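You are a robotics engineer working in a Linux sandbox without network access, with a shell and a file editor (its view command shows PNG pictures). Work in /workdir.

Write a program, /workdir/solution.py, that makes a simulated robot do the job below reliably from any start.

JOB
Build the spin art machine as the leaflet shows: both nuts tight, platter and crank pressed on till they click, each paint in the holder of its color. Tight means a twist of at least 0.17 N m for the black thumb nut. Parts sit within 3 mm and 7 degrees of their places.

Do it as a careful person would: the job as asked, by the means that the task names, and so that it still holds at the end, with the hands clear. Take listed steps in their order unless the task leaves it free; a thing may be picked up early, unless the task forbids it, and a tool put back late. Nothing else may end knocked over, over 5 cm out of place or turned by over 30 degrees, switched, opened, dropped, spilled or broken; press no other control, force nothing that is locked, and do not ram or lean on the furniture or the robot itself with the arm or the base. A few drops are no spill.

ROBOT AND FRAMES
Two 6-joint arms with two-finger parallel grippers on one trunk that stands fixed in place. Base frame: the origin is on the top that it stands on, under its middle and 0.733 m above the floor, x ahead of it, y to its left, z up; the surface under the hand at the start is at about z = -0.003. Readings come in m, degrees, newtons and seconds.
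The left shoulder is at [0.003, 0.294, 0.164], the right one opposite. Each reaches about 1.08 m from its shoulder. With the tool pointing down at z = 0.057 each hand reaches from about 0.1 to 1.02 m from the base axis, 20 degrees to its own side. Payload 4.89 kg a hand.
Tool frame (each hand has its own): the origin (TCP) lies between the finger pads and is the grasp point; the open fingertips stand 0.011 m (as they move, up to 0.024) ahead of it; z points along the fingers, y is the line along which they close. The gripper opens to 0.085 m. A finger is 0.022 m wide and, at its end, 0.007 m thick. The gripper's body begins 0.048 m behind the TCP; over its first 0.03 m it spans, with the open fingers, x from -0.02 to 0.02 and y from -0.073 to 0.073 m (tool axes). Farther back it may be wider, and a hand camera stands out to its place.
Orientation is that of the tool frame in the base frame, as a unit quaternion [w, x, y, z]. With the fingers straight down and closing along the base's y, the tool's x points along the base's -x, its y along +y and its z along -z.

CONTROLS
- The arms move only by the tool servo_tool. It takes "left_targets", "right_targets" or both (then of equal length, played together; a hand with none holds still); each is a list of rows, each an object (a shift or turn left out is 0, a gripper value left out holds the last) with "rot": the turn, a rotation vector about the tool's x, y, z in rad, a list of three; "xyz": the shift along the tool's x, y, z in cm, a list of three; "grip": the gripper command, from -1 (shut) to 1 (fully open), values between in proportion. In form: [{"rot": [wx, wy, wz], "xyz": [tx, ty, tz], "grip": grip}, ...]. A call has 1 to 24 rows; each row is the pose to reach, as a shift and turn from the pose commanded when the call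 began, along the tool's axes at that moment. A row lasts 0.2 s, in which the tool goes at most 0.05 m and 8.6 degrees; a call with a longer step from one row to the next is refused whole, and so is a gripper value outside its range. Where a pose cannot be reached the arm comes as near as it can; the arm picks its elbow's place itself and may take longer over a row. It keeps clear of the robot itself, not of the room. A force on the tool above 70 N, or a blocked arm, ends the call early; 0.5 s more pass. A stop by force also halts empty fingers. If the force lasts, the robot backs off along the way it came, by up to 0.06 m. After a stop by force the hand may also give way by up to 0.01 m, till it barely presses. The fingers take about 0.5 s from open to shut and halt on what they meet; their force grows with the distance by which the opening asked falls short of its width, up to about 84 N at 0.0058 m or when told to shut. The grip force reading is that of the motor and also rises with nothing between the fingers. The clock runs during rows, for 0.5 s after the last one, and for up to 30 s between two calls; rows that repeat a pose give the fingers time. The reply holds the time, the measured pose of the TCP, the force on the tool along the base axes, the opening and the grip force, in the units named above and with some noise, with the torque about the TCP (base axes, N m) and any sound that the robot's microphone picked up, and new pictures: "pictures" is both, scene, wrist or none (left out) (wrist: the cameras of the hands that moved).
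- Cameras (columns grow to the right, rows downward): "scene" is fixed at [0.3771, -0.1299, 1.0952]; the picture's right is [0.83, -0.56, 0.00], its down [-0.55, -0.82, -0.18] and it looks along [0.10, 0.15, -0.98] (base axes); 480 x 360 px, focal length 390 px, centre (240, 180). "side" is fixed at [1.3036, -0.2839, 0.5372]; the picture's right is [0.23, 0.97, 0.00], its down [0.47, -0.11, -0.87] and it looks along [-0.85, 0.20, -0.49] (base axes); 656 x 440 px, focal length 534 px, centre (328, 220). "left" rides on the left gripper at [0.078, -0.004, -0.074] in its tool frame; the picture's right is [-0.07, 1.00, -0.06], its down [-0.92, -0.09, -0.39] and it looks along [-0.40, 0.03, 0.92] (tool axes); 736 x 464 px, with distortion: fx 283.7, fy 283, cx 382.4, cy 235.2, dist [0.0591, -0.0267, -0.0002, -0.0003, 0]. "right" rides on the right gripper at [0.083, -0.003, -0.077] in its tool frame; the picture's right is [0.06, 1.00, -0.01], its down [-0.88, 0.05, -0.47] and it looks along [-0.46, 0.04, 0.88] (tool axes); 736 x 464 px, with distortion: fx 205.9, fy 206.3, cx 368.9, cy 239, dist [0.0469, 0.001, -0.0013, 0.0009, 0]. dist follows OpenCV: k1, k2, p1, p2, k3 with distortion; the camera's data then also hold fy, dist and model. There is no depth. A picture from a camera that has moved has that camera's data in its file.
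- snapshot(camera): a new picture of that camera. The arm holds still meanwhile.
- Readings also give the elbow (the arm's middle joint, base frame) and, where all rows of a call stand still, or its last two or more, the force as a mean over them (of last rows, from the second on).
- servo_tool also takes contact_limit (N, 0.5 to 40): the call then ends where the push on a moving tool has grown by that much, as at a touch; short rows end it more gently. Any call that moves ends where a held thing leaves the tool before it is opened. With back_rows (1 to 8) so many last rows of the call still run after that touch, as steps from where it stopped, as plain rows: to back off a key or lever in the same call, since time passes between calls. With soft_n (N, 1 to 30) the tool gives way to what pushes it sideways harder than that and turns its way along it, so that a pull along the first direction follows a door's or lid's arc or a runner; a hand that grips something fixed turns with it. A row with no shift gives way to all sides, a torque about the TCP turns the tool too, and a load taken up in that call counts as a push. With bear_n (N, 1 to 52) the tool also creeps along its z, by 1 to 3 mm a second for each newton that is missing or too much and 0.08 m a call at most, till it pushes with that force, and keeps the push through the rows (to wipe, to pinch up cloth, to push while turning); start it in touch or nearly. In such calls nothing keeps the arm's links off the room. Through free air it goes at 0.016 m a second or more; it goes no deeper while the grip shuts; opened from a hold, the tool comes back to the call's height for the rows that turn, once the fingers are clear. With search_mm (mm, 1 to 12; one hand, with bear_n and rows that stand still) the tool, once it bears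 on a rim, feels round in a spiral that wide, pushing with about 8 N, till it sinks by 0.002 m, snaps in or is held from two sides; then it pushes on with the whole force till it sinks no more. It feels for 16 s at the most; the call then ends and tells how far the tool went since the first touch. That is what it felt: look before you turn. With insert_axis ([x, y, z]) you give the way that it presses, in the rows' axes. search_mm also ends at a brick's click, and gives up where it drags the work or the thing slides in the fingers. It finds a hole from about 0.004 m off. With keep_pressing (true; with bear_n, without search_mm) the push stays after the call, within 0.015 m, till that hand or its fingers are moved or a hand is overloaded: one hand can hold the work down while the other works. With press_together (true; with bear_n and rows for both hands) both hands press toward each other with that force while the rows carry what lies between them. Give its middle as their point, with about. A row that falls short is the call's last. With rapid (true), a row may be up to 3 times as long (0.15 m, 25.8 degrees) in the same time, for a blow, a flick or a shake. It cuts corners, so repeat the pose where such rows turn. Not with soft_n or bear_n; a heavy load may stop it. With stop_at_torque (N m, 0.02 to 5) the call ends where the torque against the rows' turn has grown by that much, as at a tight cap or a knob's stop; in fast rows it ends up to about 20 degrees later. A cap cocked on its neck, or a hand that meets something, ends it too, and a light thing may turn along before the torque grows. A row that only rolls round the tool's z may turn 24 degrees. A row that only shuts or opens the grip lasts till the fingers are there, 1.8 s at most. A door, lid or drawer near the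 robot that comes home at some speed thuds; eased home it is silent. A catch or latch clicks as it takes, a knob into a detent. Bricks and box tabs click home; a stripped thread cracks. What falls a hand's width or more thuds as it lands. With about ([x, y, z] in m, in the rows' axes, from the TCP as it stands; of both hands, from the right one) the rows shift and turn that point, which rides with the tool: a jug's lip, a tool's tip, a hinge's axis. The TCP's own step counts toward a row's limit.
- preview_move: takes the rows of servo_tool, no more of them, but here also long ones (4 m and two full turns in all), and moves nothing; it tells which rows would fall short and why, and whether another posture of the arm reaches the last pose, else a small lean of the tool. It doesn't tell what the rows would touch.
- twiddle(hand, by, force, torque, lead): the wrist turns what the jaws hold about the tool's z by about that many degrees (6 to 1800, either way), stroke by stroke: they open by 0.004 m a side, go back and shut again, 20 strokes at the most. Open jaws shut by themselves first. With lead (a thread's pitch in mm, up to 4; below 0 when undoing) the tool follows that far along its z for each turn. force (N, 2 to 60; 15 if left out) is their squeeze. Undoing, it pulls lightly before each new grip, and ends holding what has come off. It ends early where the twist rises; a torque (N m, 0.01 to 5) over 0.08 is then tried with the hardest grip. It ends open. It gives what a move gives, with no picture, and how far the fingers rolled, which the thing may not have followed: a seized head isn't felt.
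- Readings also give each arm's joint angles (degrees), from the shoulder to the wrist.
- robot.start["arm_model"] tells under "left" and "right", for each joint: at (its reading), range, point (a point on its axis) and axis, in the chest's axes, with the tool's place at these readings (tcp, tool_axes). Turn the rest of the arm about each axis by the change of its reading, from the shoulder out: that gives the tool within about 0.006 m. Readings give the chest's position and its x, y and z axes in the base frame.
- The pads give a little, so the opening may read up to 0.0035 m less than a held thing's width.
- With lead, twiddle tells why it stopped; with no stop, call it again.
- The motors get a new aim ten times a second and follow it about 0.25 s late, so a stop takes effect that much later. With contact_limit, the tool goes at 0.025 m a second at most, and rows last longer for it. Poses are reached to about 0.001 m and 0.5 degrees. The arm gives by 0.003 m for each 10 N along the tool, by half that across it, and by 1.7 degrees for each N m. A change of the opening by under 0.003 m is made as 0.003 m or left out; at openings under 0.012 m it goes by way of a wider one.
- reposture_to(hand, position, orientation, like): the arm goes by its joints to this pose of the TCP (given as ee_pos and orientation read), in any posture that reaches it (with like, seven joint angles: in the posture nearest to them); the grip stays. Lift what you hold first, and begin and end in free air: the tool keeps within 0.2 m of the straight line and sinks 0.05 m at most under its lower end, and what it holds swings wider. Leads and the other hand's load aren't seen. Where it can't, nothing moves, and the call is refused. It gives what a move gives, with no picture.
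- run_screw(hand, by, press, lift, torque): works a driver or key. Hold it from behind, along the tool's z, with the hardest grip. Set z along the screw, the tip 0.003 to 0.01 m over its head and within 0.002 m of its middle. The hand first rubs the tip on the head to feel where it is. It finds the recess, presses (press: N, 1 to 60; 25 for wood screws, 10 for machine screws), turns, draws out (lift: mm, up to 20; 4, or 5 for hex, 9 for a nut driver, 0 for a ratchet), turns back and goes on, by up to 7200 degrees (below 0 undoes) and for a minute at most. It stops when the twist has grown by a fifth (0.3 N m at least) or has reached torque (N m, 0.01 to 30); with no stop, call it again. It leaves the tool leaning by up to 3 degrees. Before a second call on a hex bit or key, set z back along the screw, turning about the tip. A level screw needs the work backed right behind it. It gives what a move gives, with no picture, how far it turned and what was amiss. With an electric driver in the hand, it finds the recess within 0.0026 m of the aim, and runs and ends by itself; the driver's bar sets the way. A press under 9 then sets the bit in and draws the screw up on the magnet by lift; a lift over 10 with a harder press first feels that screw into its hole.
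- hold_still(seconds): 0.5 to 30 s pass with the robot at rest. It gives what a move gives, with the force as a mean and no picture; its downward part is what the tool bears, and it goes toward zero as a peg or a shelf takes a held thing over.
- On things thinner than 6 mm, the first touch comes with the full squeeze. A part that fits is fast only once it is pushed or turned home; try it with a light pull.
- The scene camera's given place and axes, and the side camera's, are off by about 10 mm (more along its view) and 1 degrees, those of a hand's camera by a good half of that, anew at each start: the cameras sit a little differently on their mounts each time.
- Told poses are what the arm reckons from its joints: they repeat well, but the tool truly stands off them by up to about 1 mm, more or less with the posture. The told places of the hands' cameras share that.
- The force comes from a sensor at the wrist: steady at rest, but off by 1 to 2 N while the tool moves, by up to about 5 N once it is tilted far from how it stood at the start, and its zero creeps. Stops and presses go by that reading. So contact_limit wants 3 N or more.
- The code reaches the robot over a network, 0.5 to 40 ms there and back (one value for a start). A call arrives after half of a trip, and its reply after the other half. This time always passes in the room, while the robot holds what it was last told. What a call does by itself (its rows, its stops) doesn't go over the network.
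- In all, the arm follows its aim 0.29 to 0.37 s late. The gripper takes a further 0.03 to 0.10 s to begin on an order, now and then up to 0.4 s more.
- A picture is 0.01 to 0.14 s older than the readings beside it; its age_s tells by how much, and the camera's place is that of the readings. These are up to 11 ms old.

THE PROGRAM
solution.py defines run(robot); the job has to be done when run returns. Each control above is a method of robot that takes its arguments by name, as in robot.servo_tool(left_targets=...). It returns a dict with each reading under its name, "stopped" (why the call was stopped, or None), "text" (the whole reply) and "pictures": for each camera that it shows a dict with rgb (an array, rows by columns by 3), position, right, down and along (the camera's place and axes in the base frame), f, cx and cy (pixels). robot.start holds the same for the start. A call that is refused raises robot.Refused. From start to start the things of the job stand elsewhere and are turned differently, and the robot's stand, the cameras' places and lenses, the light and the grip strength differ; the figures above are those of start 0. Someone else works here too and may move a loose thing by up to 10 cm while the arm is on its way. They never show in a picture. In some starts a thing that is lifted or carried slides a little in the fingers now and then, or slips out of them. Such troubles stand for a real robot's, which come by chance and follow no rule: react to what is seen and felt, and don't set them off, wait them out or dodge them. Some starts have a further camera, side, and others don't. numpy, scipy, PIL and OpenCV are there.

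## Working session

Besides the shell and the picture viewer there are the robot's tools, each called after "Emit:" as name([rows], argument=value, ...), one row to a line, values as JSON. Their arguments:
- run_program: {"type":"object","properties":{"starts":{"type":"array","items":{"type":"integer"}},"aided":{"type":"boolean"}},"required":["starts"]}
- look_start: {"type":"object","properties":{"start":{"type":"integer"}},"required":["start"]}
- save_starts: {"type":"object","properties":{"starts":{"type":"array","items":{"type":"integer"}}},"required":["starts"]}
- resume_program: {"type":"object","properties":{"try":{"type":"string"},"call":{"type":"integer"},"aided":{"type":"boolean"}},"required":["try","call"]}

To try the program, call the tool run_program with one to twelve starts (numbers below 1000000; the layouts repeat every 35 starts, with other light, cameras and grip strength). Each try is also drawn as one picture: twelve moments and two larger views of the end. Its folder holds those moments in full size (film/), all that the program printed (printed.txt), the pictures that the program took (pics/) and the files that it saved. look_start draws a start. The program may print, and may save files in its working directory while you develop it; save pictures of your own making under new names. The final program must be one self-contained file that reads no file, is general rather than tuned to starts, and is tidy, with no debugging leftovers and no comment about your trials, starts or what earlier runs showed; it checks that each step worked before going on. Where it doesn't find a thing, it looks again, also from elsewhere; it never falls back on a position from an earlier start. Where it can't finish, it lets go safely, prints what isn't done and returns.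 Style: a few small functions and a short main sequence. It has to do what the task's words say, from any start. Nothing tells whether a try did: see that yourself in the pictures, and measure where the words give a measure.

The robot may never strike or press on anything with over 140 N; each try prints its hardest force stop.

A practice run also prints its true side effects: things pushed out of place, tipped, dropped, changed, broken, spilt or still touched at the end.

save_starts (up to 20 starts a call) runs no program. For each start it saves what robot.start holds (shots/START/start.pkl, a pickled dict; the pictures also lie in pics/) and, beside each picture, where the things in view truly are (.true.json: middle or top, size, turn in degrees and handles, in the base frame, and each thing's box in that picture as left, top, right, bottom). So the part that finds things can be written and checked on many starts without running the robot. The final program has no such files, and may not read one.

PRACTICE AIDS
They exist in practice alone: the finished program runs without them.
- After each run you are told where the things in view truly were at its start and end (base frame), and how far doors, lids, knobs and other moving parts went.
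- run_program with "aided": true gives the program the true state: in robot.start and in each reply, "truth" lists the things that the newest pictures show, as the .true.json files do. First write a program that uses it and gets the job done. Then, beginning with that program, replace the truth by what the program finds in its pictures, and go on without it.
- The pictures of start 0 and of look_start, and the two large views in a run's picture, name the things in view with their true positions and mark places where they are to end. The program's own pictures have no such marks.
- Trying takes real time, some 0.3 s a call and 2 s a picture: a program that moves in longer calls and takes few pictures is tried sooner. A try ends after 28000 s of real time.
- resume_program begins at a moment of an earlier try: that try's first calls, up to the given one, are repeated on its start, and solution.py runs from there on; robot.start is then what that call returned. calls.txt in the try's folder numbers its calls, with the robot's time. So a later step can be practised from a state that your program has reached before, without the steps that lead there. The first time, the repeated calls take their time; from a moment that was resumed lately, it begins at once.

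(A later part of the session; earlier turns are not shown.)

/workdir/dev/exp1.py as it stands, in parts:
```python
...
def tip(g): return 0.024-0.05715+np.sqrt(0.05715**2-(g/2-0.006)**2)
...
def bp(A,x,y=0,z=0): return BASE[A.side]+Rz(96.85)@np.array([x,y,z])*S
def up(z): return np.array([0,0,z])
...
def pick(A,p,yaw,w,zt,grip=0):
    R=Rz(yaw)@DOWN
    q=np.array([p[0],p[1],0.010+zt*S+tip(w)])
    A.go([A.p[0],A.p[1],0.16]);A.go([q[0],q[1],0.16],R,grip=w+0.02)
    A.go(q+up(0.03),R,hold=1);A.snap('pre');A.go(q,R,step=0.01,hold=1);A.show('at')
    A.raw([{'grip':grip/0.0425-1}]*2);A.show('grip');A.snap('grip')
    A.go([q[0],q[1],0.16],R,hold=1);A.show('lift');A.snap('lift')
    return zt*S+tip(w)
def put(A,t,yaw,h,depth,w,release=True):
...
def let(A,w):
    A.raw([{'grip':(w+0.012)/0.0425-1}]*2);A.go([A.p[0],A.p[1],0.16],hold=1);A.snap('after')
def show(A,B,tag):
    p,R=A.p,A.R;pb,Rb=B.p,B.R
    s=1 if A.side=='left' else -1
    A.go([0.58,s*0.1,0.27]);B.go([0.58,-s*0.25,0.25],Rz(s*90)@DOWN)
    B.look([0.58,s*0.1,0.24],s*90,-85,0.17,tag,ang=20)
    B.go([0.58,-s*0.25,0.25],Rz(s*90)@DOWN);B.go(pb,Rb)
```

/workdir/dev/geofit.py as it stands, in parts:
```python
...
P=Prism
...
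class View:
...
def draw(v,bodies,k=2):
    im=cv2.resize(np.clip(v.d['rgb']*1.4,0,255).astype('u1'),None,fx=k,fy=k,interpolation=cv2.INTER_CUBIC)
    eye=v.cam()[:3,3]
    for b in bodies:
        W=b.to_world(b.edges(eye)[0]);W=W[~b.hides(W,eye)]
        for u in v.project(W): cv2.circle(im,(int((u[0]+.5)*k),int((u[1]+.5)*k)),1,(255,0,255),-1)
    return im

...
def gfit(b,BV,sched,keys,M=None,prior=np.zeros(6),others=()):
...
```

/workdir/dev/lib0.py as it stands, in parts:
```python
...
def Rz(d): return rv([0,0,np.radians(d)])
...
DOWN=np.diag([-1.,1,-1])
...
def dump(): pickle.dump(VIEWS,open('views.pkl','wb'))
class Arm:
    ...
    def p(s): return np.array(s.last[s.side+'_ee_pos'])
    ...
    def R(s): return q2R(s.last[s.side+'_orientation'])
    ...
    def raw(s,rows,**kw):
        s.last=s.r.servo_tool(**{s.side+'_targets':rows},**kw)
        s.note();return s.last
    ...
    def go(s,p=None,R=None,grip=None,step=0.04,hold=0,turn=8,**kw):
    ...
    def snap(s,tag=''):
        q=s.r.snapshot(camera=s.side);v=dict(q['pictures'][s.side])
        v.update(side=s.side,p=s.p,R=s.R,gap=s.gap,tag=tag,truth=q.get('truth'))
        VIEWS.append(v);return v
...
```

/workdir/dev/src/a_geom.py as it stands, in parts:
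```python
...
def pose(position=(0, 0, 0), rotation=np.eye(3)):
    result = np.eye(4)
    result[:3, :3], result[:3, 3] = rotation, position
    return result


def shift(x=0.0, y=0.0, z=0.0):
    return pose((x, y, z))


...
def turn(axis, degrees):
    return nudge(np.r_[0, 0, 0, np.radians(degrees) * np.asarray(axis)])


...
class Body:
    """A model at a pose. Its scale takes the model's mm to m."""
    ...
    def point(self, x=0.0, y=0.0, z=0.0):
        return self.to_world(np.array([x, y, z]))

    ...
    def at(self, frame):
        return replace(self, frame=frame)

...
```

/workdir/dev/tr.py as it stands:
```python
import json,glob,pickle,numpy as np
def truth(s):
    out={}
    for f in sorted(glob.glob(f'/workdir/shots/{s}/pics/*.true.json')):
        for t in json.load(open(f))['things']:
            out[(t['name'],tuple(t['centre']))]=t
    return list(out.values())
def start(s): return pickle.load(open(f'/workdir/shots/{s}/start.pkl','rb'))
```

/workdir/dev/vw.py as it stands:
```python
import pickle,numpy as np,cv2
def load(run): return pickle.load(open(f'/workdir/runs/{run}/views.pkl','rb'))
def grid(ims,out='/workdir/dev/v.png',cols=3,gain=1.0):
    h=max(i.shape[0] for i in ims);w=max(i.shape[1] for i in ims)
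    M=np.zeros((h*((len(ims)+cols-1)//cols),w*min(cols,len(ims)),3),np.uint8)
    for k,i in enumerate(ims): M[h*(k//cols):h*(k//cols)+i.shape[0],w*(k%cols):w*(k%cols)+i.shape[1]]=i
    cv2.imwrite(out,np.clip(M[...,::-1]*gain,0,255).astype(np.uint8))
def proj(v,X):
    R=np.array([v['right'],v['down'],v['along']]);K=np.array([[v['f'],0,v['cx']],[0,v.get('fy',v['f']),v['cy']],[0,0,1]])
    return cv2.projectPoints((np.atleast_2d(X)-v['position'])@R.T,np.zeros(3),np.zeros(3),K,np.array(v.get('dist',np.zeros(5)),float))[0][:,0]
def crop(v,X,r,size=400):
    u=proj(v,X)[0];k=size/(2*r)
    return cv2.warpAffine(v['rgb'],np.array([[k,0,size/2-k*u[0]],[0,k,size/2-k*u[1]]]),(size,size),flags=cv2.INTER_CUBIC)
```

View /workdir/dev/v.png

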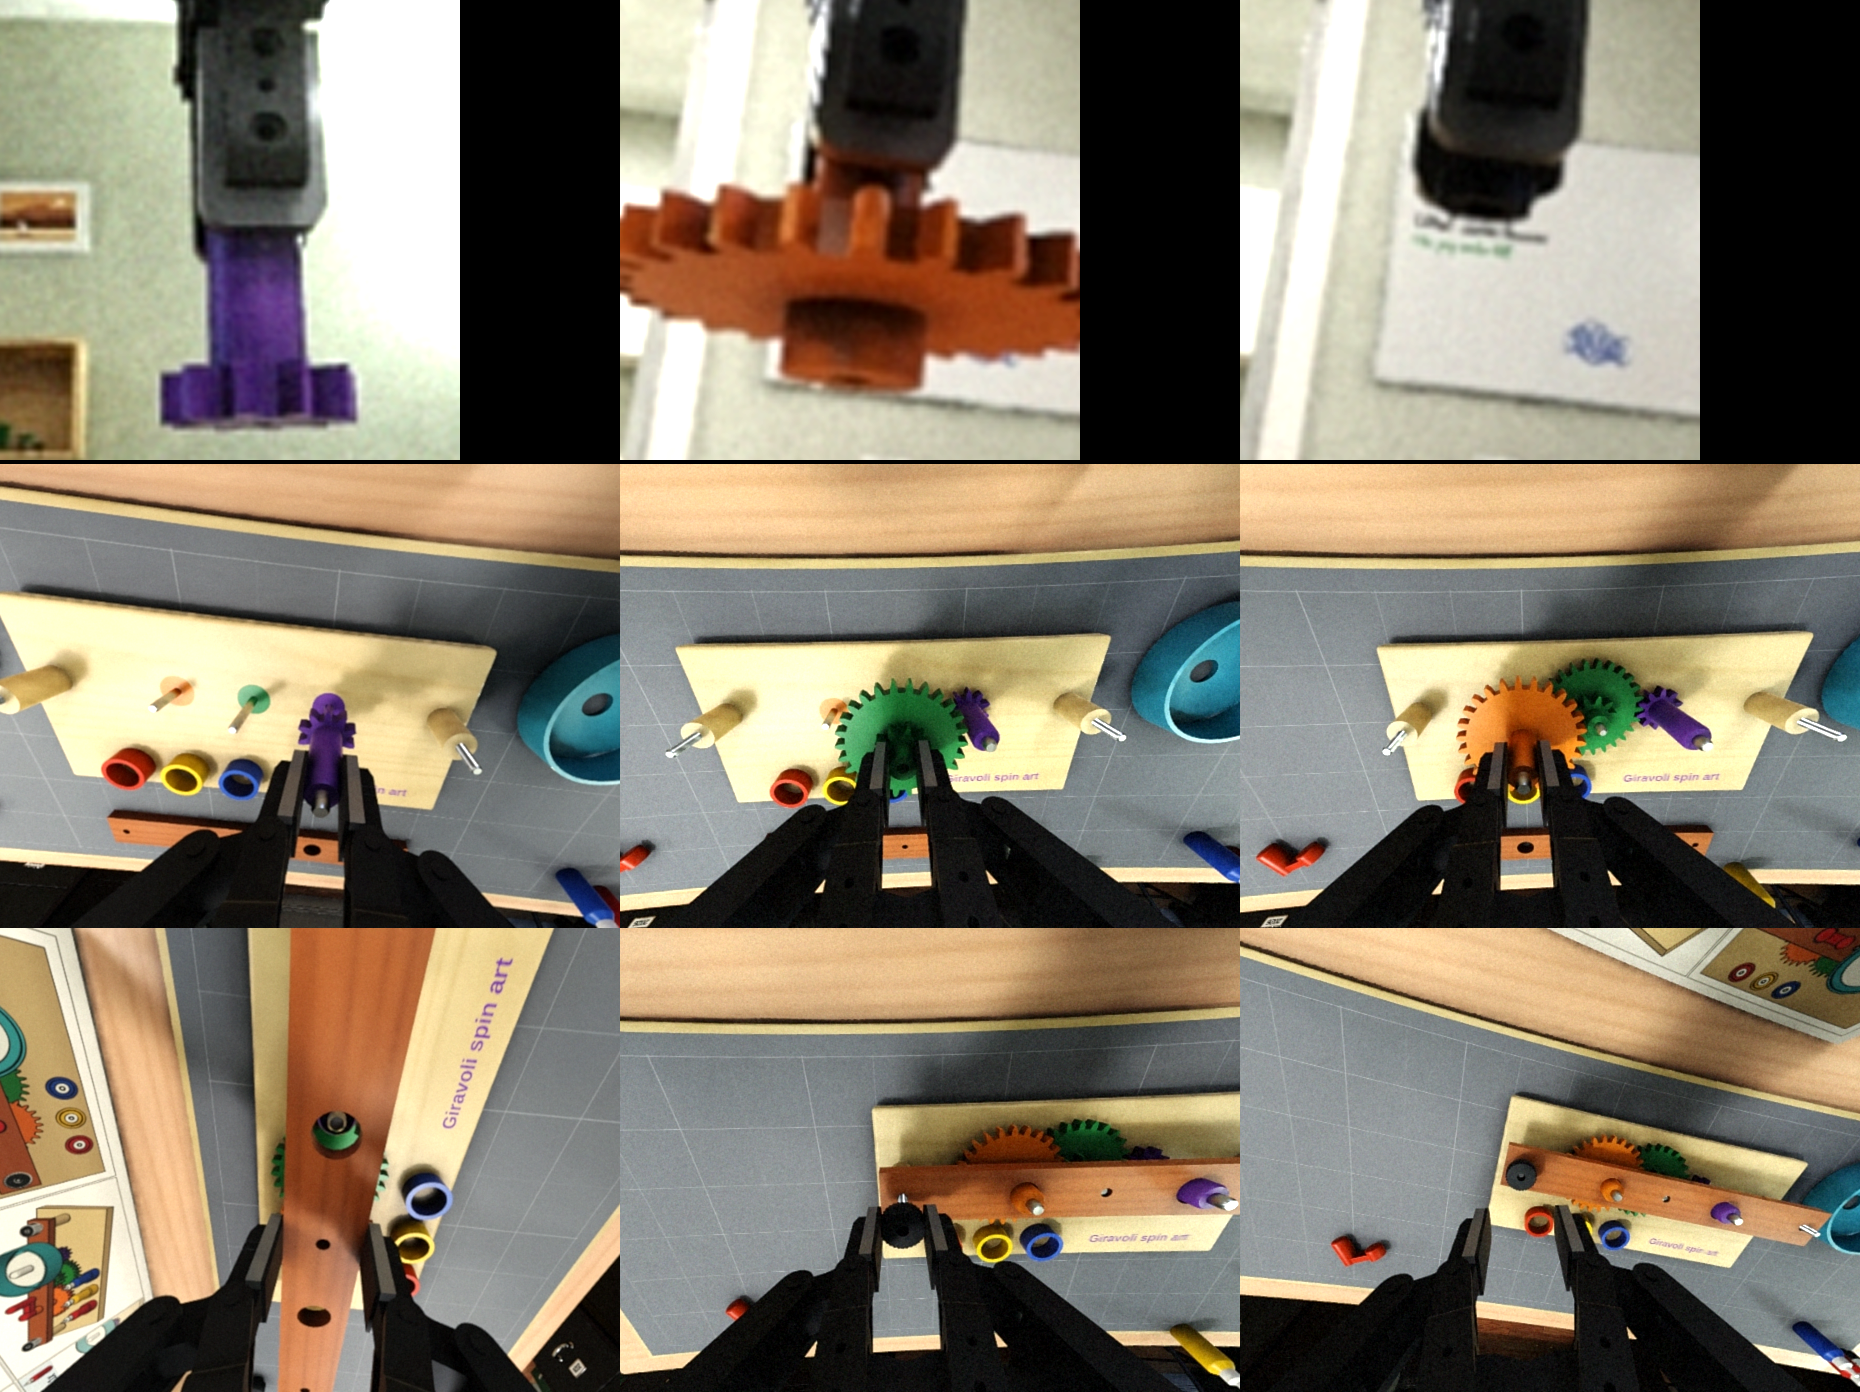

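```bash
cd /workdir && grep -n twiddle -B3 runs/007_start4/calls.txt | head -5; cat dev/lib0.py dev/exp1.py > solution.py; cat >> solution.py <<'EOF'
def run(robot):
  try:
    t0=time.time()
    L=Arm(robot,'left');R=Arm(robot,'right')
    PL,PR=[0.5,0.45,0.25],[0.5,-0.45,0.25]
    A=R;op=0.034/0.0425-1
    def roll(A,deg,dz=0,grip=None,pre=2,step=24,**kw):
        n=int(np.ceil(abs(deg)/step))
        A.raw([{'grip':grip}]*pre+[{'rot':[0,0,np.radians(deg)*(i+1)/n],'xyz':[0,0,dz*100*(i+1)/n]} for i in range(n)],**kw)
        A.show('roll %d J%.1f'%(deg,A.last[A.side+'_joint angles'][6]))
    print(robot.start.keys())
    A.raw([{}]);print(A.last['text'])
    for k in range(9):
        room=A.last["right joints allow a turn about the tool's z of"];print(room)
        j=A.last['right_joint angles'][6]
        roll(A,-160-j,0,op,1)
        roll(A,320,0.32/360,-1,1,stop_at_torque=0.08)
        if A.last['stopped']: break
    print('real',time.time()-t0)
    roll(A,-90-A.last['right_joint angles'][6],0,op,1)
    for k in range(25):
        A.raw([{'grip':-1}]+[{'rot':[0,0,np.radians(3)]}]*3);A.show('fine J%.1f'%A.last['right_joint angles'][6])
        if abs(A.last['right_moment'][2])>0.42: break
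    let(R,0.024)
    # crank
    u=Rz(-147.2)@[1,0,0];ax=Rz(-57.2)@[1,0,0];Zv=up(1);a=np.radians(35)
    zt=-np.cos(a)*Zv-np.sin(a)*u;xt=np.cos(a)*u-np.sin(a)*Zv;G=np.array([xt,np.cross(zt,xt),zt]).T
    o=np.array([0.683,-0.2468,0.0177])
    tipc=o+ax*33*S+u*19*S-up(0.0005);p=tipc-zt*tip(0.016)
    A.go([0.6,-0.27,0.2],DOWN);A.go(p+up(0.1),G,grip=0.023);A.go(p+up(0.02),G,hold=1);A.go(p,G,step=0.004,contact_limit=5);A.show('crank')
    A.raw([{'grip':-1}]*2);A.show('grip');A.snap('cgrip');A.go(p+up(0.1),G);A.snap('clift')
    C=np.array([ax,np.cross(u,ax),u]).T
    C2=Rz(-57.2);o2=np.array([0.62,-0.27,0.0105])
    G2=C2@C.T@G;p2=o2+C2@C.T@(p-o)
    A.go(p2+up(0.1),G2);A.go(p2+up(0.008),G2);A.go(p2-up(0.004),G2,step=0.001,contact_limit=3.5);A.show('set %.1f'%((A.p[2]-p2[2])*1e3));A.snap('cset')
    A.raw([{'grip':0.024/0.0425-1}]*2);A.go(A.p-G2[:,2]*0.04);A.go(A.p+up(0.08))
    A.go(o2+up(0.16),DOWN)
    h=pick(A,o2,-57.2,0.0174,2);q=put(A,bp(A,-54.8,0,52),96.85,h,0.009,0.0174,False)
    A.raw([{}]*6,bear_n=15);A.show('bear15 %.1f'%((A.p[2]-q[2])*1e3));let(A,0.0174)
    t=bp(A,-54.8,0,52+14)+up(0.024)
    A.go(t+up(0.03),Rz(6.85)@DOWN,grip=0,hold=3);A.go(t-up(0.003),step=0.002,contact_limit=4);A.show('touch %.1f'%((A.p[2]-t[2])*1e3))
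    for f in(20,35,52): A.raw([{}]*6,bear_n=f);A.show('bear %.1f'%((A.p[2]-t[2])*1e3))
    A.go(t+up(0.08),grip=0.085);A.snap('after');R.go(PR,DOWN)
    A=L
    g=np.array([0.442,0.2376,0])+Rz(7)@[0,50.5*S,0]
    h=pick(A,g,7,0.003,10);put(A,bp(A,54.8,0,42)+Rz(7)@[0,50.5*S,0],7,h,0.018,0.003)
    h=pick(A,[0.4667,0.4058],7,0.015,5);show(L,R,'show');q=put(A,bp(A,54.8,0,52),7,h,0.009,0.015,False)
    for f in(10,20,35,52): A.raw([{}]*6,bear_n=f);A.show('bear %.1f'%((A.p[2]-q[2])*1e3))
    let(A,0.015)
    h=pick(A,[0.6885,0.22],-83,0.023,22,0.021);put(A,bp(A,-55,-72,0),-83,h,0.014,0.023)
    print('real',time.time()-t0)
  finally: dump()
EOF
```

```text
120-120 171.6 s snapshot
121-121 173.7 s servo_tool
122-122 173.7 s snapshot
123:123 235.6 s twiddle
124-124 235.6 s snapshot
```

Emit:
resume_program(try="007_start4", call=121, aided=true)

```text
start 4: the program ran to its end; ended at 488 s after 159 calls; force stops 0; side effects: none; picture: runs/008_start4/film.png
truly, at the start (base frame, m): spin art base middle [0.509, 0.003, 0.043], turned 97.0 degrees; purple gear middle [0.715, 0.031, 0.039], turned -45.0 degrees; green gear middle [0.501, -0.224, 0.025], turned 13.0 degrees; orange gear middle [0.551, -0.418, 0.039], turned 78.0 degrees; gear bridge middle [0.658, 0.021, 0.015], turned 96.0 degrees; splash guard middle [0.443, 0.237, 0.025], turned 161.0 degrees; red paint dropper middle [0.645, 0.387, 0.039], turned -49.0 degrees; yellow paint dropper middle [0.69, 0.22, 0.039], turned 51.0 degrees; blue paint dropper middle [0.627, 0.342, 0.039], turned -38.0 degrees; black thumb nut middle [0.466, -0.339, 0.018], turned -168.0 degrees; black thumb nut middle [0.652, 0.433, 0.018], turned -71.0 degrees; white platter middle [0.468, 0.406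, 0.023], turned 120.0 degrees; red crank middle [0.678, -0.269, 0.018], turned -57.0 degrees; grey work board middle [0.554, 0.008, 0.004], turned 97.0 degrees; spin art leaflet middle [0.234, -0.107, 0.131], turned 92.0 degrees
truly, at the end (base frame, m): spin art base middle [0.51, 0.016, 0.043], turned 97.0 degrees; purple gear middle [0.485, 0.067, 0.054], turned 4.0 degrees; green gear middle [0.491, 0.014, 0.04], turned -5.0 degrees; orange gear middle [0.497, -0.038, 0.054], turned 81.0 degrees; gear bridge middle [0.491, 0.014, 0.061], turned 96.0 degrees; splash guard middle [0.481, 0.051, 0.094], turned 161.0 degrees; red paint dropper middle [0.646, 0.387, 0.039], turned -49.0 degrees; yellow paint dropper middle [0.539, -0.072, 0.037], turned 146.0 degrees; blue paint dropper middle [0.628, 0.342, 0.039], turned -38.0 degrees; black thumb nut middle [0.506, -0.117, 0.074], turned -169.0 degrees; black thumb nut middle [0.652, 0.433, 0.018], turned -71.0 degrees; white platter middle [0.481, 0.052, 0.096], turned 122.0 degrees; red crank middle [0.496, -0.023, 0.092], turned 93.0 degrees; grey work board middle [0.554, 0.008, 0.004], turned 97.0 degrees; spin art leaflet middle [0.248, -0.106, 0.131], turned 94.0 degrees
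[0.6887, 0.2199, 0.055] F [-0.1, -0.1, 0.5] M [0.01, -0.06, -0.02] gap 0.0232 gf 20.3 None {'hardest press of base, trunk or arm so far': '84 N', 'stops so far': 4}
   TEXT ['hardest press of base, trunk or arm so far: 84 N', 'stops so far: 4']
lift t 458.9 pos [0.6886, 0.2196, 0.1604] F [0.6, -0.5, -0.4] M [0.07, 0.08, -0.02] gap 0.0232 gf 20.6 None {'hardest press of base, trunk or arm so far': '84 N', 'stops so far': 4}
   TEXT ['hardest press of base, trunk or arm so far: 84 N', 'stops so far: 4']
   TEXT ['hardest press of base, trunk or arm so far: 84 N', 'stops so far: 4']
   TEXT ['hardest press of base, trunk or arm so far: 84 N', 'stops so far: 4']
over t 463.5 pos [0.5647, -0.0438, 0.0885] F [0.3, -0.2, 0.7] M [0.02, 0.03, 0.01] gap 0.0232 gf 20.2 None {'hardest press of base, trunk or arm so far': '84 N', 'stops so far': 4}
   TEXT ['hardest press of base, trunk or arm so far: 84 N', 'stops so far: 4', "stopped in row 6 (left hand): the force on the tool changed by as much as was asked; the commanded pose now lies on the row's line, as far along as the tool got"]
down rest 13.9 t 465.2 pos [0.565, -0.0441, 0.084] F [0.0, -0.1, 1.1] M [0.02, -0.03, 0.01] gap 0.0232 gf 20.1 stopped in row 6 (left hand): the force on the tool changed by as much as was asked; the commanded pose now lies on the row's line, as far along as the tool got {'hardest press of base, trunk or arm so far': '84 N', 'stops so far': 4, 'stopped in row 6 (left hand)': "the force on the tool changed by as much as was asked; the commanded pose now lies on the row's line, as far along as the tool got"}
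   TEXT ['the left tool went since the first touch: [0.0006, -0.0026, -0.0001]', 'hardest press of base, trunk or arm so far: 84 N', 'stops so far: 4']
search rest [ 1.1 -3.5 13.9] t 482.4 pos [0.5657, -0.0468, 0.084] F [1.4, 0.3, 8.2] M [-0.01, 0.0, 0.02] gap 0.0232 gf 20.3 None {'the left tool went since the first touch': [0.0006, -0.0026, -0.0001], 'hardest press of base, trunk or arm so far': '84 N', 'stops so far': 4}
   TEXT ['hardest press of base, trunk or arm so far: 84 N', 'stops so far: 4']
wiggle rest [ 0.2 -3.7 13.8] t 485.3 pos [0.5648, -0.047, 0.0839] F [-0.5, -0.7, 3.1] M [0.02, -0.02, 0.01] gap 0.0232 gf 21.0 None {'hardest press of base, trunk or arm so far': '84 N', 'stops so far': 4}
   TEXT ['hardest press of base, trunk or arm so far: 84 N', 'stops so far: 4']
   TEXT ['hardest press of base, trunk or arm so far: 84 N', 'stops so far: 4']
real 880.4802477359772
```

```bash
cd /workdir; grep -v "TEXT \[\"stopped in row" runs/008_start4/printed.txt | sed -E "s/'hardest press of base, trunk or arm so far'?: '?[0-9]+ N', 'stops so far'?: [0-9]+'?//; s/the force on the tool changed by as much as was asked; the commanded pose now lies on the row's line, as far along as the tool got/CL/g" | grep -v "TEXT \[\]" | cut -c1-260 | sed -n '19,110p'
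```

```text
right_joint angles: [18.3, 13.4, 0.0, 113.4, 127.2, 89.9, 10.8]
right_elbow: [0.151, -0.3818, 0.5769]
right joints allow a turn about the tool's z of: [160.0, -180.0]
chest position: [-0.0001, 0.0001, 0.164]
chest axes: [[1.0, 0.0, 0.0], [0.0, 1.0, 0.0], [0.0, 0.0, 1.0]]
[160.0, -180.0]
roll -170 J-159.8 t 177.2 pos [0.5055, -0.1308, 0.1009] F [0.5, -0.2, -0.1] M [0.02, 0.07, 0.0] gap 0.0335 gf 0.0 None {}
roll 320 J160.1 t 181.9 pos [0.5056, -0.1309, 0.1] F [0.6, -0.2, 0.0] M [-0.02, 0.13, 0.02] gap 0.0245 gf 34.8 None {}
[10.0, -330.0]
roll -320 J-159.7 t 185.7 pos [0.5056, -0.1307, 0.0998] F [0.9, -0.1, 0.3] M [0.01, 0.12, 0.01] gap 0.0344 gf 0.1 None {}
roll 320 J160.2 t 190.4 pos [0.5057, -0.1307, 0.0991] F [1.4, 0.3, -0.1] M [-0.06, 0.18, 0.03] gap 0.0248 gf 34.9 None {}
[10.0, -330.0]
roll -320 J-160.2 t 194.2 pos [0.5058, -0.1307, 0.0989] F [0.6, -0.1, 0.1] M [0.01, 0.08, 0.0] gap 0.0344 gf 0.0 None {}
roll 320 J160.0 t 199.3 pos [0.5056, -0.1307, 0.0983] F [1.3, -0.6, 0.7] M [0.03, 0.08, 0.03] gap 0.0248 gf 35.1 None {}
[10.0, -330.0]
roll -320 J-160.1 t 203.2 pos [0.5057, -0.1307, 0.0981] F [-0.1, 0.0, 0.5] M [0.0, -0.02, 0.0] gap 0.0344 gf 0.0 None {}
roll 320 J159.8 t 207.8 pos [0.5058, -0.1309, 0.0973] F [1.6, 0.1, -0.2] M [-0.07, 0.18, 0.02] gap 0.0245 gf 34.7 None {}
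[10.0, -330.0]
roll -319 J-160.0 t 211.7 pos [0.5057, -0.1307, 0.0971] F [0.4, 0.2, 0.1] M [-0.02, 0.04, -0.01] gap 0.0344 gf 0.0 None {}
roll 320 J160.3 t 216.7 pos [0.5055, -0.1307, 0.0963] F [0.4, -0.2, 0.2] M [0.02, 0.04, 0.01] gap 0.0239 gf 34.2 None {}
[10.0, -330.0]
roll -320 J-160.2 t 220.6 pos [0.5059, -0.131, 0.0965] F [0.6, 0.2, -0.2] M [-0.03, 0.08, 0.0] gap 0.0341 gf 0.0 None {}
roll 320 J159.6 t 225.2 pos [0.5058, -0.1309, 0.0958] F [2.1, -0.4, -0.2] M [-0.01, 0.12, 0.01] gap 0.0236 gf 34.5 None {}
[10.0, -330.0]
roll -319 J-159.7 t 229.1 pos [0.5057, -0.1306, 0.0953] F [0.7, -0.5, -0.1] M [0.07, 0.09, 0.01] gap 0.0335 gf 0.1 None {}
roll 320 J160.2 t 233.7 pos [0.5059, -0.1306, 0.0946] F [1.5, 0.2, 0.4] M [-0.09, 0.08, 0.01] gap 0.0236 gf 35.1 None {}
[10.0, -330.0]
roll -320 J-160.0 t 237.6 pos [0.5055, -0.1306, 0.0941] F [0.6, -0.4, 0.8] M [0.05, 0.08, 0.0] gap 0.0335 gf 0.1 None {}
   TEXT ['stopped in row 13 (right hand): the torque grew by the amount asked; the commanded pose is now the measured one']
roll 320 J85.5 t 241.7 pos [0.5054, -0.131, 0.0941] F [1.6, 0.0, 0.2] M [0.07, 0.14, -0.14] gap 0.0236 gf 34.3 stopped in row 13 (right hand): the torque grew by the amount asked; the commanded pose is now the measured one {'stopped in row 13 (right hand)': 't
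real 161.3478810787201
roll -175 J-90.9 t 244.4 pos [0.5056, -0.1311, 0.094] F [0.9, -0.8, -0.3] M [0.11, 0.13, 0.0] gap 0.0335 gf 0.0 None {}
fine J-88.0 t 246.1 pos [0.5053, -0.1311, 0.094] F [-0.8, -0.5, 0.0] M [0.02, -0.13, 0.12] gap 0.0239 gf 34.8 None {}
fine J-85.0 t 247.5 pos [0.5049, -0.131, 0.0941] F [1.0, 0.2, 0.0] M [-0.06, 0.26, 0.06] gap 0.0239 gf 35.2 None {}
fine J-82.2 t 249.0 pos [0.5052, -0.1311, 0.0941] F [-2.2, -0.6, 2.6] M [-0.09, -0.01, 0.24] gap 0.0239 gf 34.9 None {}
fine J-79.0 t 250.4 pos [0.5054, -0.1313, 0.094] F [-0.4, -0.6, 0.9] M [-0.01, 0.18, 0.12] gap 0.0239 gf 35.2 None {}
fine J-76.2 t 251.9 pos [0.5049, -0.1313, 0.094] F [-3.2, -0.8, 2.3] M [0.1, 0.21, 0.21] gap 0.0239 gf 34.4 None {}
fine J-73.4 t 253.3 pos [0.5051, -0.1313, 0.094] F [-0.2, -2.6, 0.2] M [-0.05, 0.14, 0.26] gap 0.0239 gf 34.8 None {}
fine J-70.5 t 254.8 pos [0.505, -0.1312, 0.094] F [0.4, -0.2, 0.4] M [0.14, 0.33, 0.29] gap 0.0239 gf 34.6 None {}
fine J-67.4 t 256.3 pos [0.5049, -0.1313, 0.094] F [-4.3, -3.3, 3.6] M [-0.01, 0.24, 0.34] gap 0.0245 gf 34.6 None {}
fine J-64.1 t 257.7 pos [0.5049, -0.1309, 0.094] F [-4.1, -2.7, 3.7] M [0.04, 0.22, 0.39] gap 0.0245 gf 34.7 None {}
fine J-61.6 t 259.2 pos [0.505, -0.1313, 0.0939] F [-0.6, 0.4, -0.1] M [-0.08, 0.02, 0.31] gap 0.0245 gf 34.8 None {}
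fine J-58.1 t 260.6 pos [0.5049, -0.1313, 0.0939] F [-1.1, -0.8, 1.4] M [0.12, 0.2, 0.31] gap 0.0245 gf 35.0 None {}
fine J-55.3 t 262.1 pos [0.5049, -0.1309, 0.0939] F [-0.7, -1.2, 0.6] M [-0.05, 0.07, 0.25] gap 0.0248 gf 34.8 None {}
fine J-52.2 t 263.5 pos [0.505, -0.1314, 0.0938] F [-4.2, 0.0, 1.6] M [-0.06, 0.12, 0.31] gap 0.0248 gf 34.9 None {}
fine J-49.2 t 265.0 pos [0.5051, -0.1311, 0.0938] F [0.7, 0.7, -0.2] M [0.03, 0.21, 0.23] gap 0.0245 gf 34.7 None {}
fine J-46.2 t 266.5 pos [0.5049, -0.1311, 0.0938] F [1.9, -0.4, -0.2] M [0.14, 0.34, 0.07] gap 0.0245 gf 34.7 None {}
fine J-43.2 t 267.9 pos [0.5052, -0.1311, 0.0937] F [-2.4, 0.4, 0.6] M [0.04, 0.31, 0.15] gap 0.0245 gf 34.7 None {}
fine J-39.9 t 269.5 pos [0.5052, -0.1312, 0.0938] F [-0.7, -1.3, -0.4] M [0.03, 0.08, 0.12] gap 0.0239 gf 35.2 None {}
fine J-37.0 t 271.0 pos [0.5053, -0.131, 0.0939] F [0.9, 0.6, -0.2] M [0.0, 0.03, 0.18] gap 0.0236 gf 34.8 None {}
fine J-34.3 t 272.4 pos [0.5052, -0.131, 0.0939] F [1.1, -0.8, -0.6] M [0.16, 0.17, 0.23] gap 0.0236 gf 35.1 None {}
fine J-31.2 t 273.9 pos [0.5052, -0.131, 0.0938] F [0.1, -0.7, -0.1] M [0.31, 0.06, 0.27] gap 0.0236 gf 34.7 None {}
fine J-28.1 t 275.4 pos [0.5053, -0.131, 0.0938] F [0.6, -0.4, -0.1] M [0.09, -0.03, 0.33] gap 0.0239 gf 34.9 None {}
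fine J-25.6 t 276.9 pos [0.5053, -0.131, 0.0938] F [0.5, -0.6, 0.3] M [0.32, 0.12, 0.32] gap 0.0239 gf 35.0 None {}
fine J-22.4 t 278.3 pos [0.5053, -0.131, 0.0938] F [0.8, -0.5, 0.2] M [-0.16, -0.04, 0.34] gap 0.0245 gf 34.7 None {}
fine J-19.3 t 279.8 pos [0.5054, -0.131, 0.0937] F [0.9, 0.1, -0.6] M [-0.12, -0.13, 0.37] gap 0.0245 gf 34.3 None {}
fine J-16.3 t 281.2 pos [0.5051, -0.1311, 0.0937] F [-1.6, 1.6, -0.1] M [-0.23, -0.02, 0.24] gap 0.0245 gf 34.3 None {}
crank t 290.4 pos [0.673, -0.2908, 0.0372] F [2.3, -0.5, -1.3] M [0.08, 0.17, 0.11] gap 0.0236 gf 0.0 None {}
grip t 291.7 pos [0.673, -0.2908, 0.0373] F [2.0, -0.5, -1.0] M [0.1, 0.13, 0.11] gap 0.0152 gf 34.4 None {}
   TEXT ['the right upper arm leant on something, up to 74 N', , 'stopped in row 12 (right hand): the arm was blocked (upper arm on something outside); the commanded pose is now the measured one']
   TEXT ['the right upper arm leant on something, up to 80 N', , 'stopped in row 3 (right hand): the arm was blocked (upper arm on something outside); the commanded pose is now the measured one']
   TEXT ['the right upper arm leant on something, up to 84 N', , 'stopped in row 17 (right hand): the arm was blocked (upper arm on something outside); the commanded pose is now the measured one']
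set 74.8 t 300.7 pos [0.6558, -0.2855, 0.1174] F [-0.6, 0.8, -0.6] M [-0.01, -0.01, 0.13] gap 0.0152 gf 34.6 stopped in row 17 (right hand): the arm was blocked (upper arm on something outside); the commanded pose is now the measured one {'the right upper arm 
   TEXT ['the right upper arm leant on something, up to 80 N', ]
   TEXT ['the right upper arm leant on something, up to 81 N', , 'stopped in row 1 (right hand): the arm was blocked (upper arm on something outside); the commanded pose is now the measured one']
   TEXT ['the right upper arm leant on something, up to 75 N', ]
   TEXT ['the right upper arm leant on something, up to 42 N', ]
at t 312.5 pos [0.62, -0.2702, 0.0358] F [1.0, -0.2, 0.8] M [0.03, 0.13, 0.0] gap 0.0375 gf 0.0 None {}
grip t 313.8 pos [0.62, -0.2701, 0.0359] F [1.0, 0.1, 0.9] M [0.0, 0.14, 0.01] gap 0.017 gf 35.1 None {}
lift t 315.5 pos [0.62, -0.2699, 0.1602] F [0.3, -0.7, -0.5] M [0.11, 0.04, -0.01] gap 0.017 gf 35.2 None {}
over t 322.6 pos [0.496, -0.0519, 0.1138] F [-0.1, -0.7, 0.2] M [0.1, -0.01, 0.01] gap 0.017 gf 34.7 None {}
   TEXT [, "stopped in row 6 (right hand): CL"]
down rest 8.2 t 324.3 pos [0.4969, -0.0525, 0.1092] F [0.4, -0.2, 0.1] M [0.0, 0.04, 0.01] gap 0.017 gf 34.5 stopped in row 6 (right hand): CL {, 'stopped in row 6 (right hand)': "CL"}
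   TEXT ['the right tool went since the first touch: [0.0013, 0.0014, -0.0065]', , 'stopped in row 3 (right hand): it sank and bears again, or is held from two sides; the commanded pose is now the measured one']
search rest [2.3 1.3 1.8] t 332.7 pos [0.4984, -0.0507, 0.1028] F [-0.2, -0.3, 1.6] M [0.07, 0.03, 0.01] gap 0.017 gf 34.7 stopped in row 3 (right hand): it sank and bears again, or is held from two sides; the commanded pose is now the measured one {'the right
bear15 1.5 t 334.6 pos [0.499, -0.0505, 0.1025] F [-2.1, -1.8, 14.5] M [0.06, 0.12, 0.0] gap 0.017 gf 34.3 None {}
   TEXT [, "stopped in row 17 (right hand): CL"]
touch 1.3 t 345.1 pos [0.4964, -0.052, 0.114] F [0.2, 0.2, 0.9] M [-0.02, 0.03, 0.0] gap 0.0 gf 25.3 stopped in row 17 (right hand): CL {, 'stopped in row 17 (right hand)': "CL"}
bear 1.1 t 346.9 pos [0.4971, -0.0515, 0.1138] F [-2.2, -0.9, 18.6] M [-0.03, 0.11, -0.01] gap 0.0 gf 25.2 None {}
   TEXT ['heard: snap', ]
bear -0.1 t 348.8 pos [0.4968, -0.0516, 0.1126] F [-5.8, -3.2, 35.1] M [-0.07, 0.23, -0.02] gap 0.0 gf 24.9 None {'heard': 'snap', }
bear -0.2 t 350.6 pos [0.4969, -0.0515, 0.1125] F [-9.9, -5.1, 51.2] M [-0.07, 0.3, -0.03] gap 0.0 gf 24.8 None {}
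at t 360.9 pos [0.4361, 0.2858, 0.0432] F [0.1, 0.0, 0.4] M [-0.03, -0.01, 0.01] gap 0.0232 gf 0.1 None {}
grip t 362.4 pos [0.4361, 0.2858, 0.0433] F [0.6, 0.3, 0.8] M [-0.03, 0.04, 0.0] gap 0.0043 gf 32.1 None {}
lift t 363.8 pos [0.4358, 0.2867, 0.1605] F [0.2, -0.4, -0.2] M [0.06, 0.03, -0.01] gap 0.0043 gf 32.2 None {}
over t 367.6 pos [0.4773, 0.1019, 0.1217] F [0.1, 0.2, 0.1] M [-0.01, 0.02, 0.0] gap 0.0043 gf 31.2 None {}
   TEXT [, "stopped in row 6 (left hand): CL"]
down rest 17.1 t 369.3 pos [0.4774, 0.1019, 0.1162] F [0.6, 0.0, 1.2] M [-0.04, 0.05, -0.01] gap 0.0043 gf 32.0 stopped in row 6 (left hand): CL {, 'stopped in row 6 (left hand)': "CL"}
   TEXT ['the left tool went since the first touch: [0.0025, -0.001, -0.0004]', ]
search rest [ 3.1 -0.9 16.7] t 386.6 pos [0.4802, 0.1011, 0.1158] F [0.0, 2.5, 6.8] M [-0.17, -0.03, -0.01] gap 0.0047 gf 31.6 None {'the left tool went since the first touch': [0.0025, -0.001, -0.0004], }
wiggle rest [ 3.2 -1.1 16.8] t 389.4 pos [0.4803, 0.1009, 0.1159] F [1.1, 0.1, 3.5] M [-0.14, -0.04, 0.03] gap 0.0043 gf 30.9 None {}
at t 398.2 pos [0.4669, 0.4059, 0.039] F [0.0, -0.2, 1.1] M [0.02, -0.01, 0.0] gap 0.0347 gf 0.1 None {}
```

View /workdir/runs/008_start4/film.png

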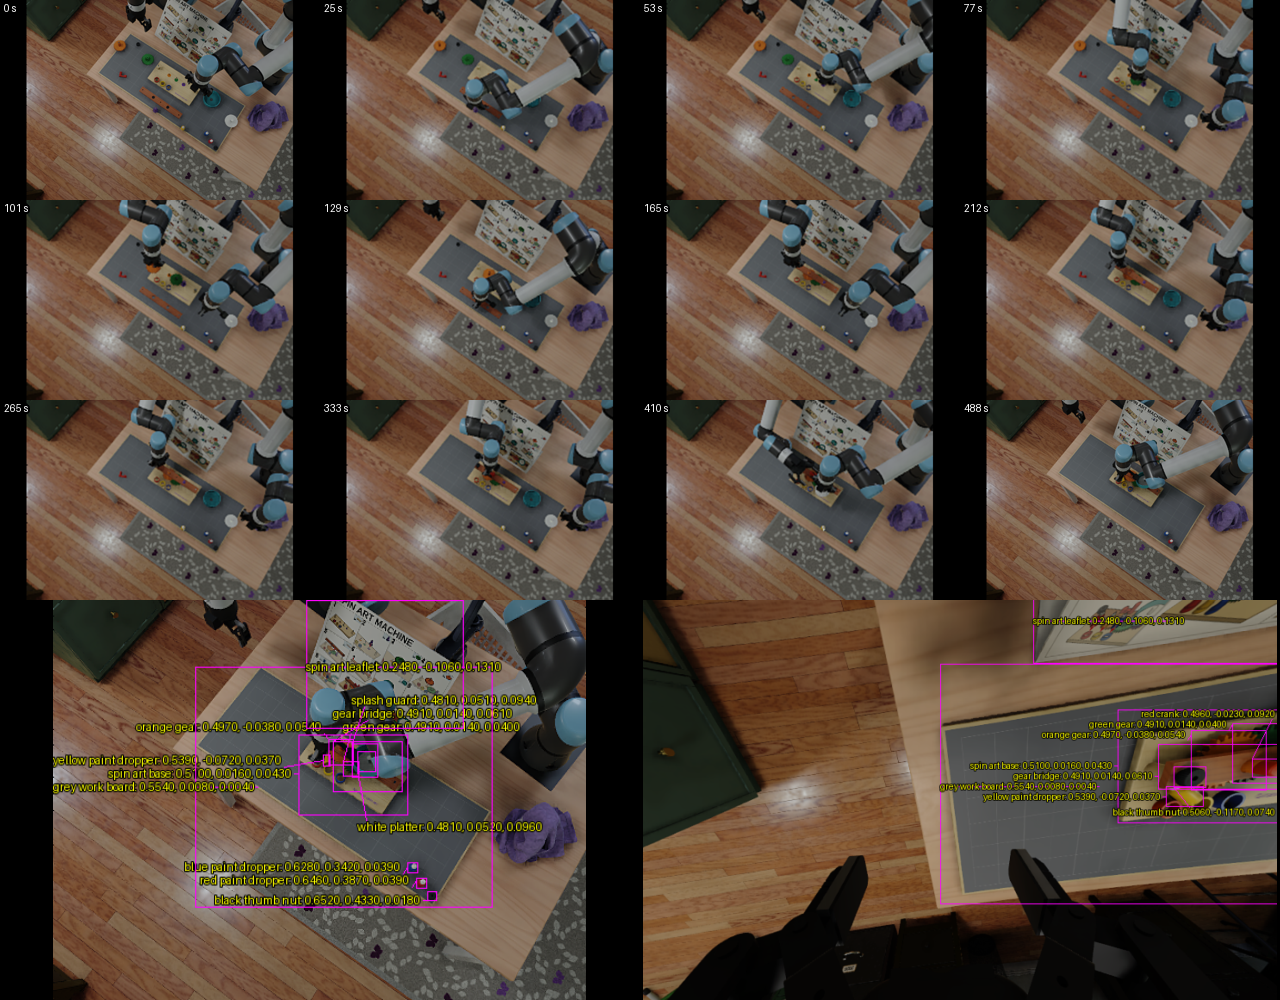

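```bash
cd /workdir/dev && cat > geofit3.py <<'EOF'
from geofit import *
import pickle,json
from PIL import Image
M,BF=pickle.load(open('cal4.pkl','rb'))
def pv(run,n):
    d=json.load(open(f'/workdir/runs/{run}/pics/{n}.json'));d['rgb']=np.array(Image.open(f'/workdir/runs/{run}/pics/{n}.png').convert('RGB'));d['side']=n.split('_')[1]
    d.setdefault('dist',[0]*5);d.setdefault('fy',d['f'])
    return View(d,M.get(d['side'],np.zeros(6)))
D=load('006_start4')
F=pose((0.234,-0.107,-0.002))@turn(Z,92)@shift(y=-0.094)@turn(X,57)
lf=Body('leaf',[P(0.1,0,0,y=157,hx=210,hy=157)],F)
V=[pv('004_start4',n) for n in('005_left','007_left','009_left')]
lf=gfit(lf,V,((14,0),(10,0),(6,0),(3,0),(2,1)),[(0,'hx')])
print(lf.point(-210,314),lf.point(210,314))
lf2=lf.at(pose((0.243,-0.112,0))@turn(Z,3)@pose((-0.234,0.107,0))@lf.frame)
def tip(g): return 24-57.15+np.sqrt(57.15**2-(g/2-6)**2)
def hand(g):
    t=tip(g)
    return [P(0.1,t-38,t,y=s*(g/2+3.7),hx=11,hy=3.7) for s in(1,-1)]+[P(0.1,t-45,t-8,y=s*(g/2+10),hx=8,hy=4) for s in(1,-1)]+[P(0.1,-80,t-38,y=s*(g/4+30),hx=18,hy=22) for s in(1,-1)]+[P(38,-142,-70),P(40,-290,-142),P(.1,-100,-70,x=88,hx=15,hy=15),P(.1,-115,-85,x=-45,hx=12,hy=15)]
ims=[draw(pv('004_start4','000_side'),[lf],1),draw(V[0],[lf],1)]
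for i,g,yaw in((51,85,0),(53,14,90),(55,85,90)):
    T=pose((0.56,-0.12,0.15),turn(Z,yaw)[:3,:3]@np.diag([-1.,1,-1]))
    ims.append(draw(View(D[i],M['left']),[Body('h',hand(g),T),lf2],2)[::-1,::-1][130:830,450:1130])
ims.append(draw(View(D[51],M['left']),[lf2],1)[::-1,::-1])
grid([i[:,:640] for i in ims],cols=3)
ims=[]
for i in(45,47,49):
    d=D[i];ims.append(draw(View(d,M['right']),[Body('h',hand(d['gap']*1e3)[:6],pose(d['p'],d['R']))],2)[500:,100:1400])
ims.append(cv2.resize([v for v in load('008_start4') if v['tag']=='show'][0]['rgb'][::-1,::-1][200:310,220:540],None,fx=4,fy=4,interpolation=cv2.INTER_CUBIC))
grid(ims,'v2.png',cols=1)
import tr
c=[]
for s in range(35):
    st=tr.start(s)
    for k in('left','right'):
        p=st['pictures'][k];c.append(np.r_[(p['position']-st[k+'_ee_pos'])*[-1,1,-1],np.degrees(np.arcsin(p['along'][:2]))])
print(np.min(c,0),np.max(c,0))
EOF
python3 geofit3.py
```

```text
leaf 0.109 [ 0.3251 -0.1143 -0.0021] 59.82 90.5
    {'r': 0.1, 'y': 157.0, 'hx': 211.24, 'hy': 157.0}
[ 0.16908275 -0.33614188  0.26083515] [0.16531327 0.08352122 0.27722637]Traceback (most recent call last):
  File "/workdir/dev/geofit3.py", line 20, in <module>
    ims=[draw(pv('004_start4','000_side'),[lf],1),draw(V[0],[lf],1)]
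         ~~~~^^^^^^^^^^^^^^^^^^^^^^^^^^^^^^^^^^^^
  File "/workdir/dev/geofit.py", line 46, in draw
    for u in v.project(W): cv2.circle(im,(int((u[0]+.5)*k),int((u[1]+.5)*k)),1,(255,0,255),-1)
                                          ~~~^^^^^^^^^^^^^
TypeError: only length-1 arrays can be converted to Python scalars
```

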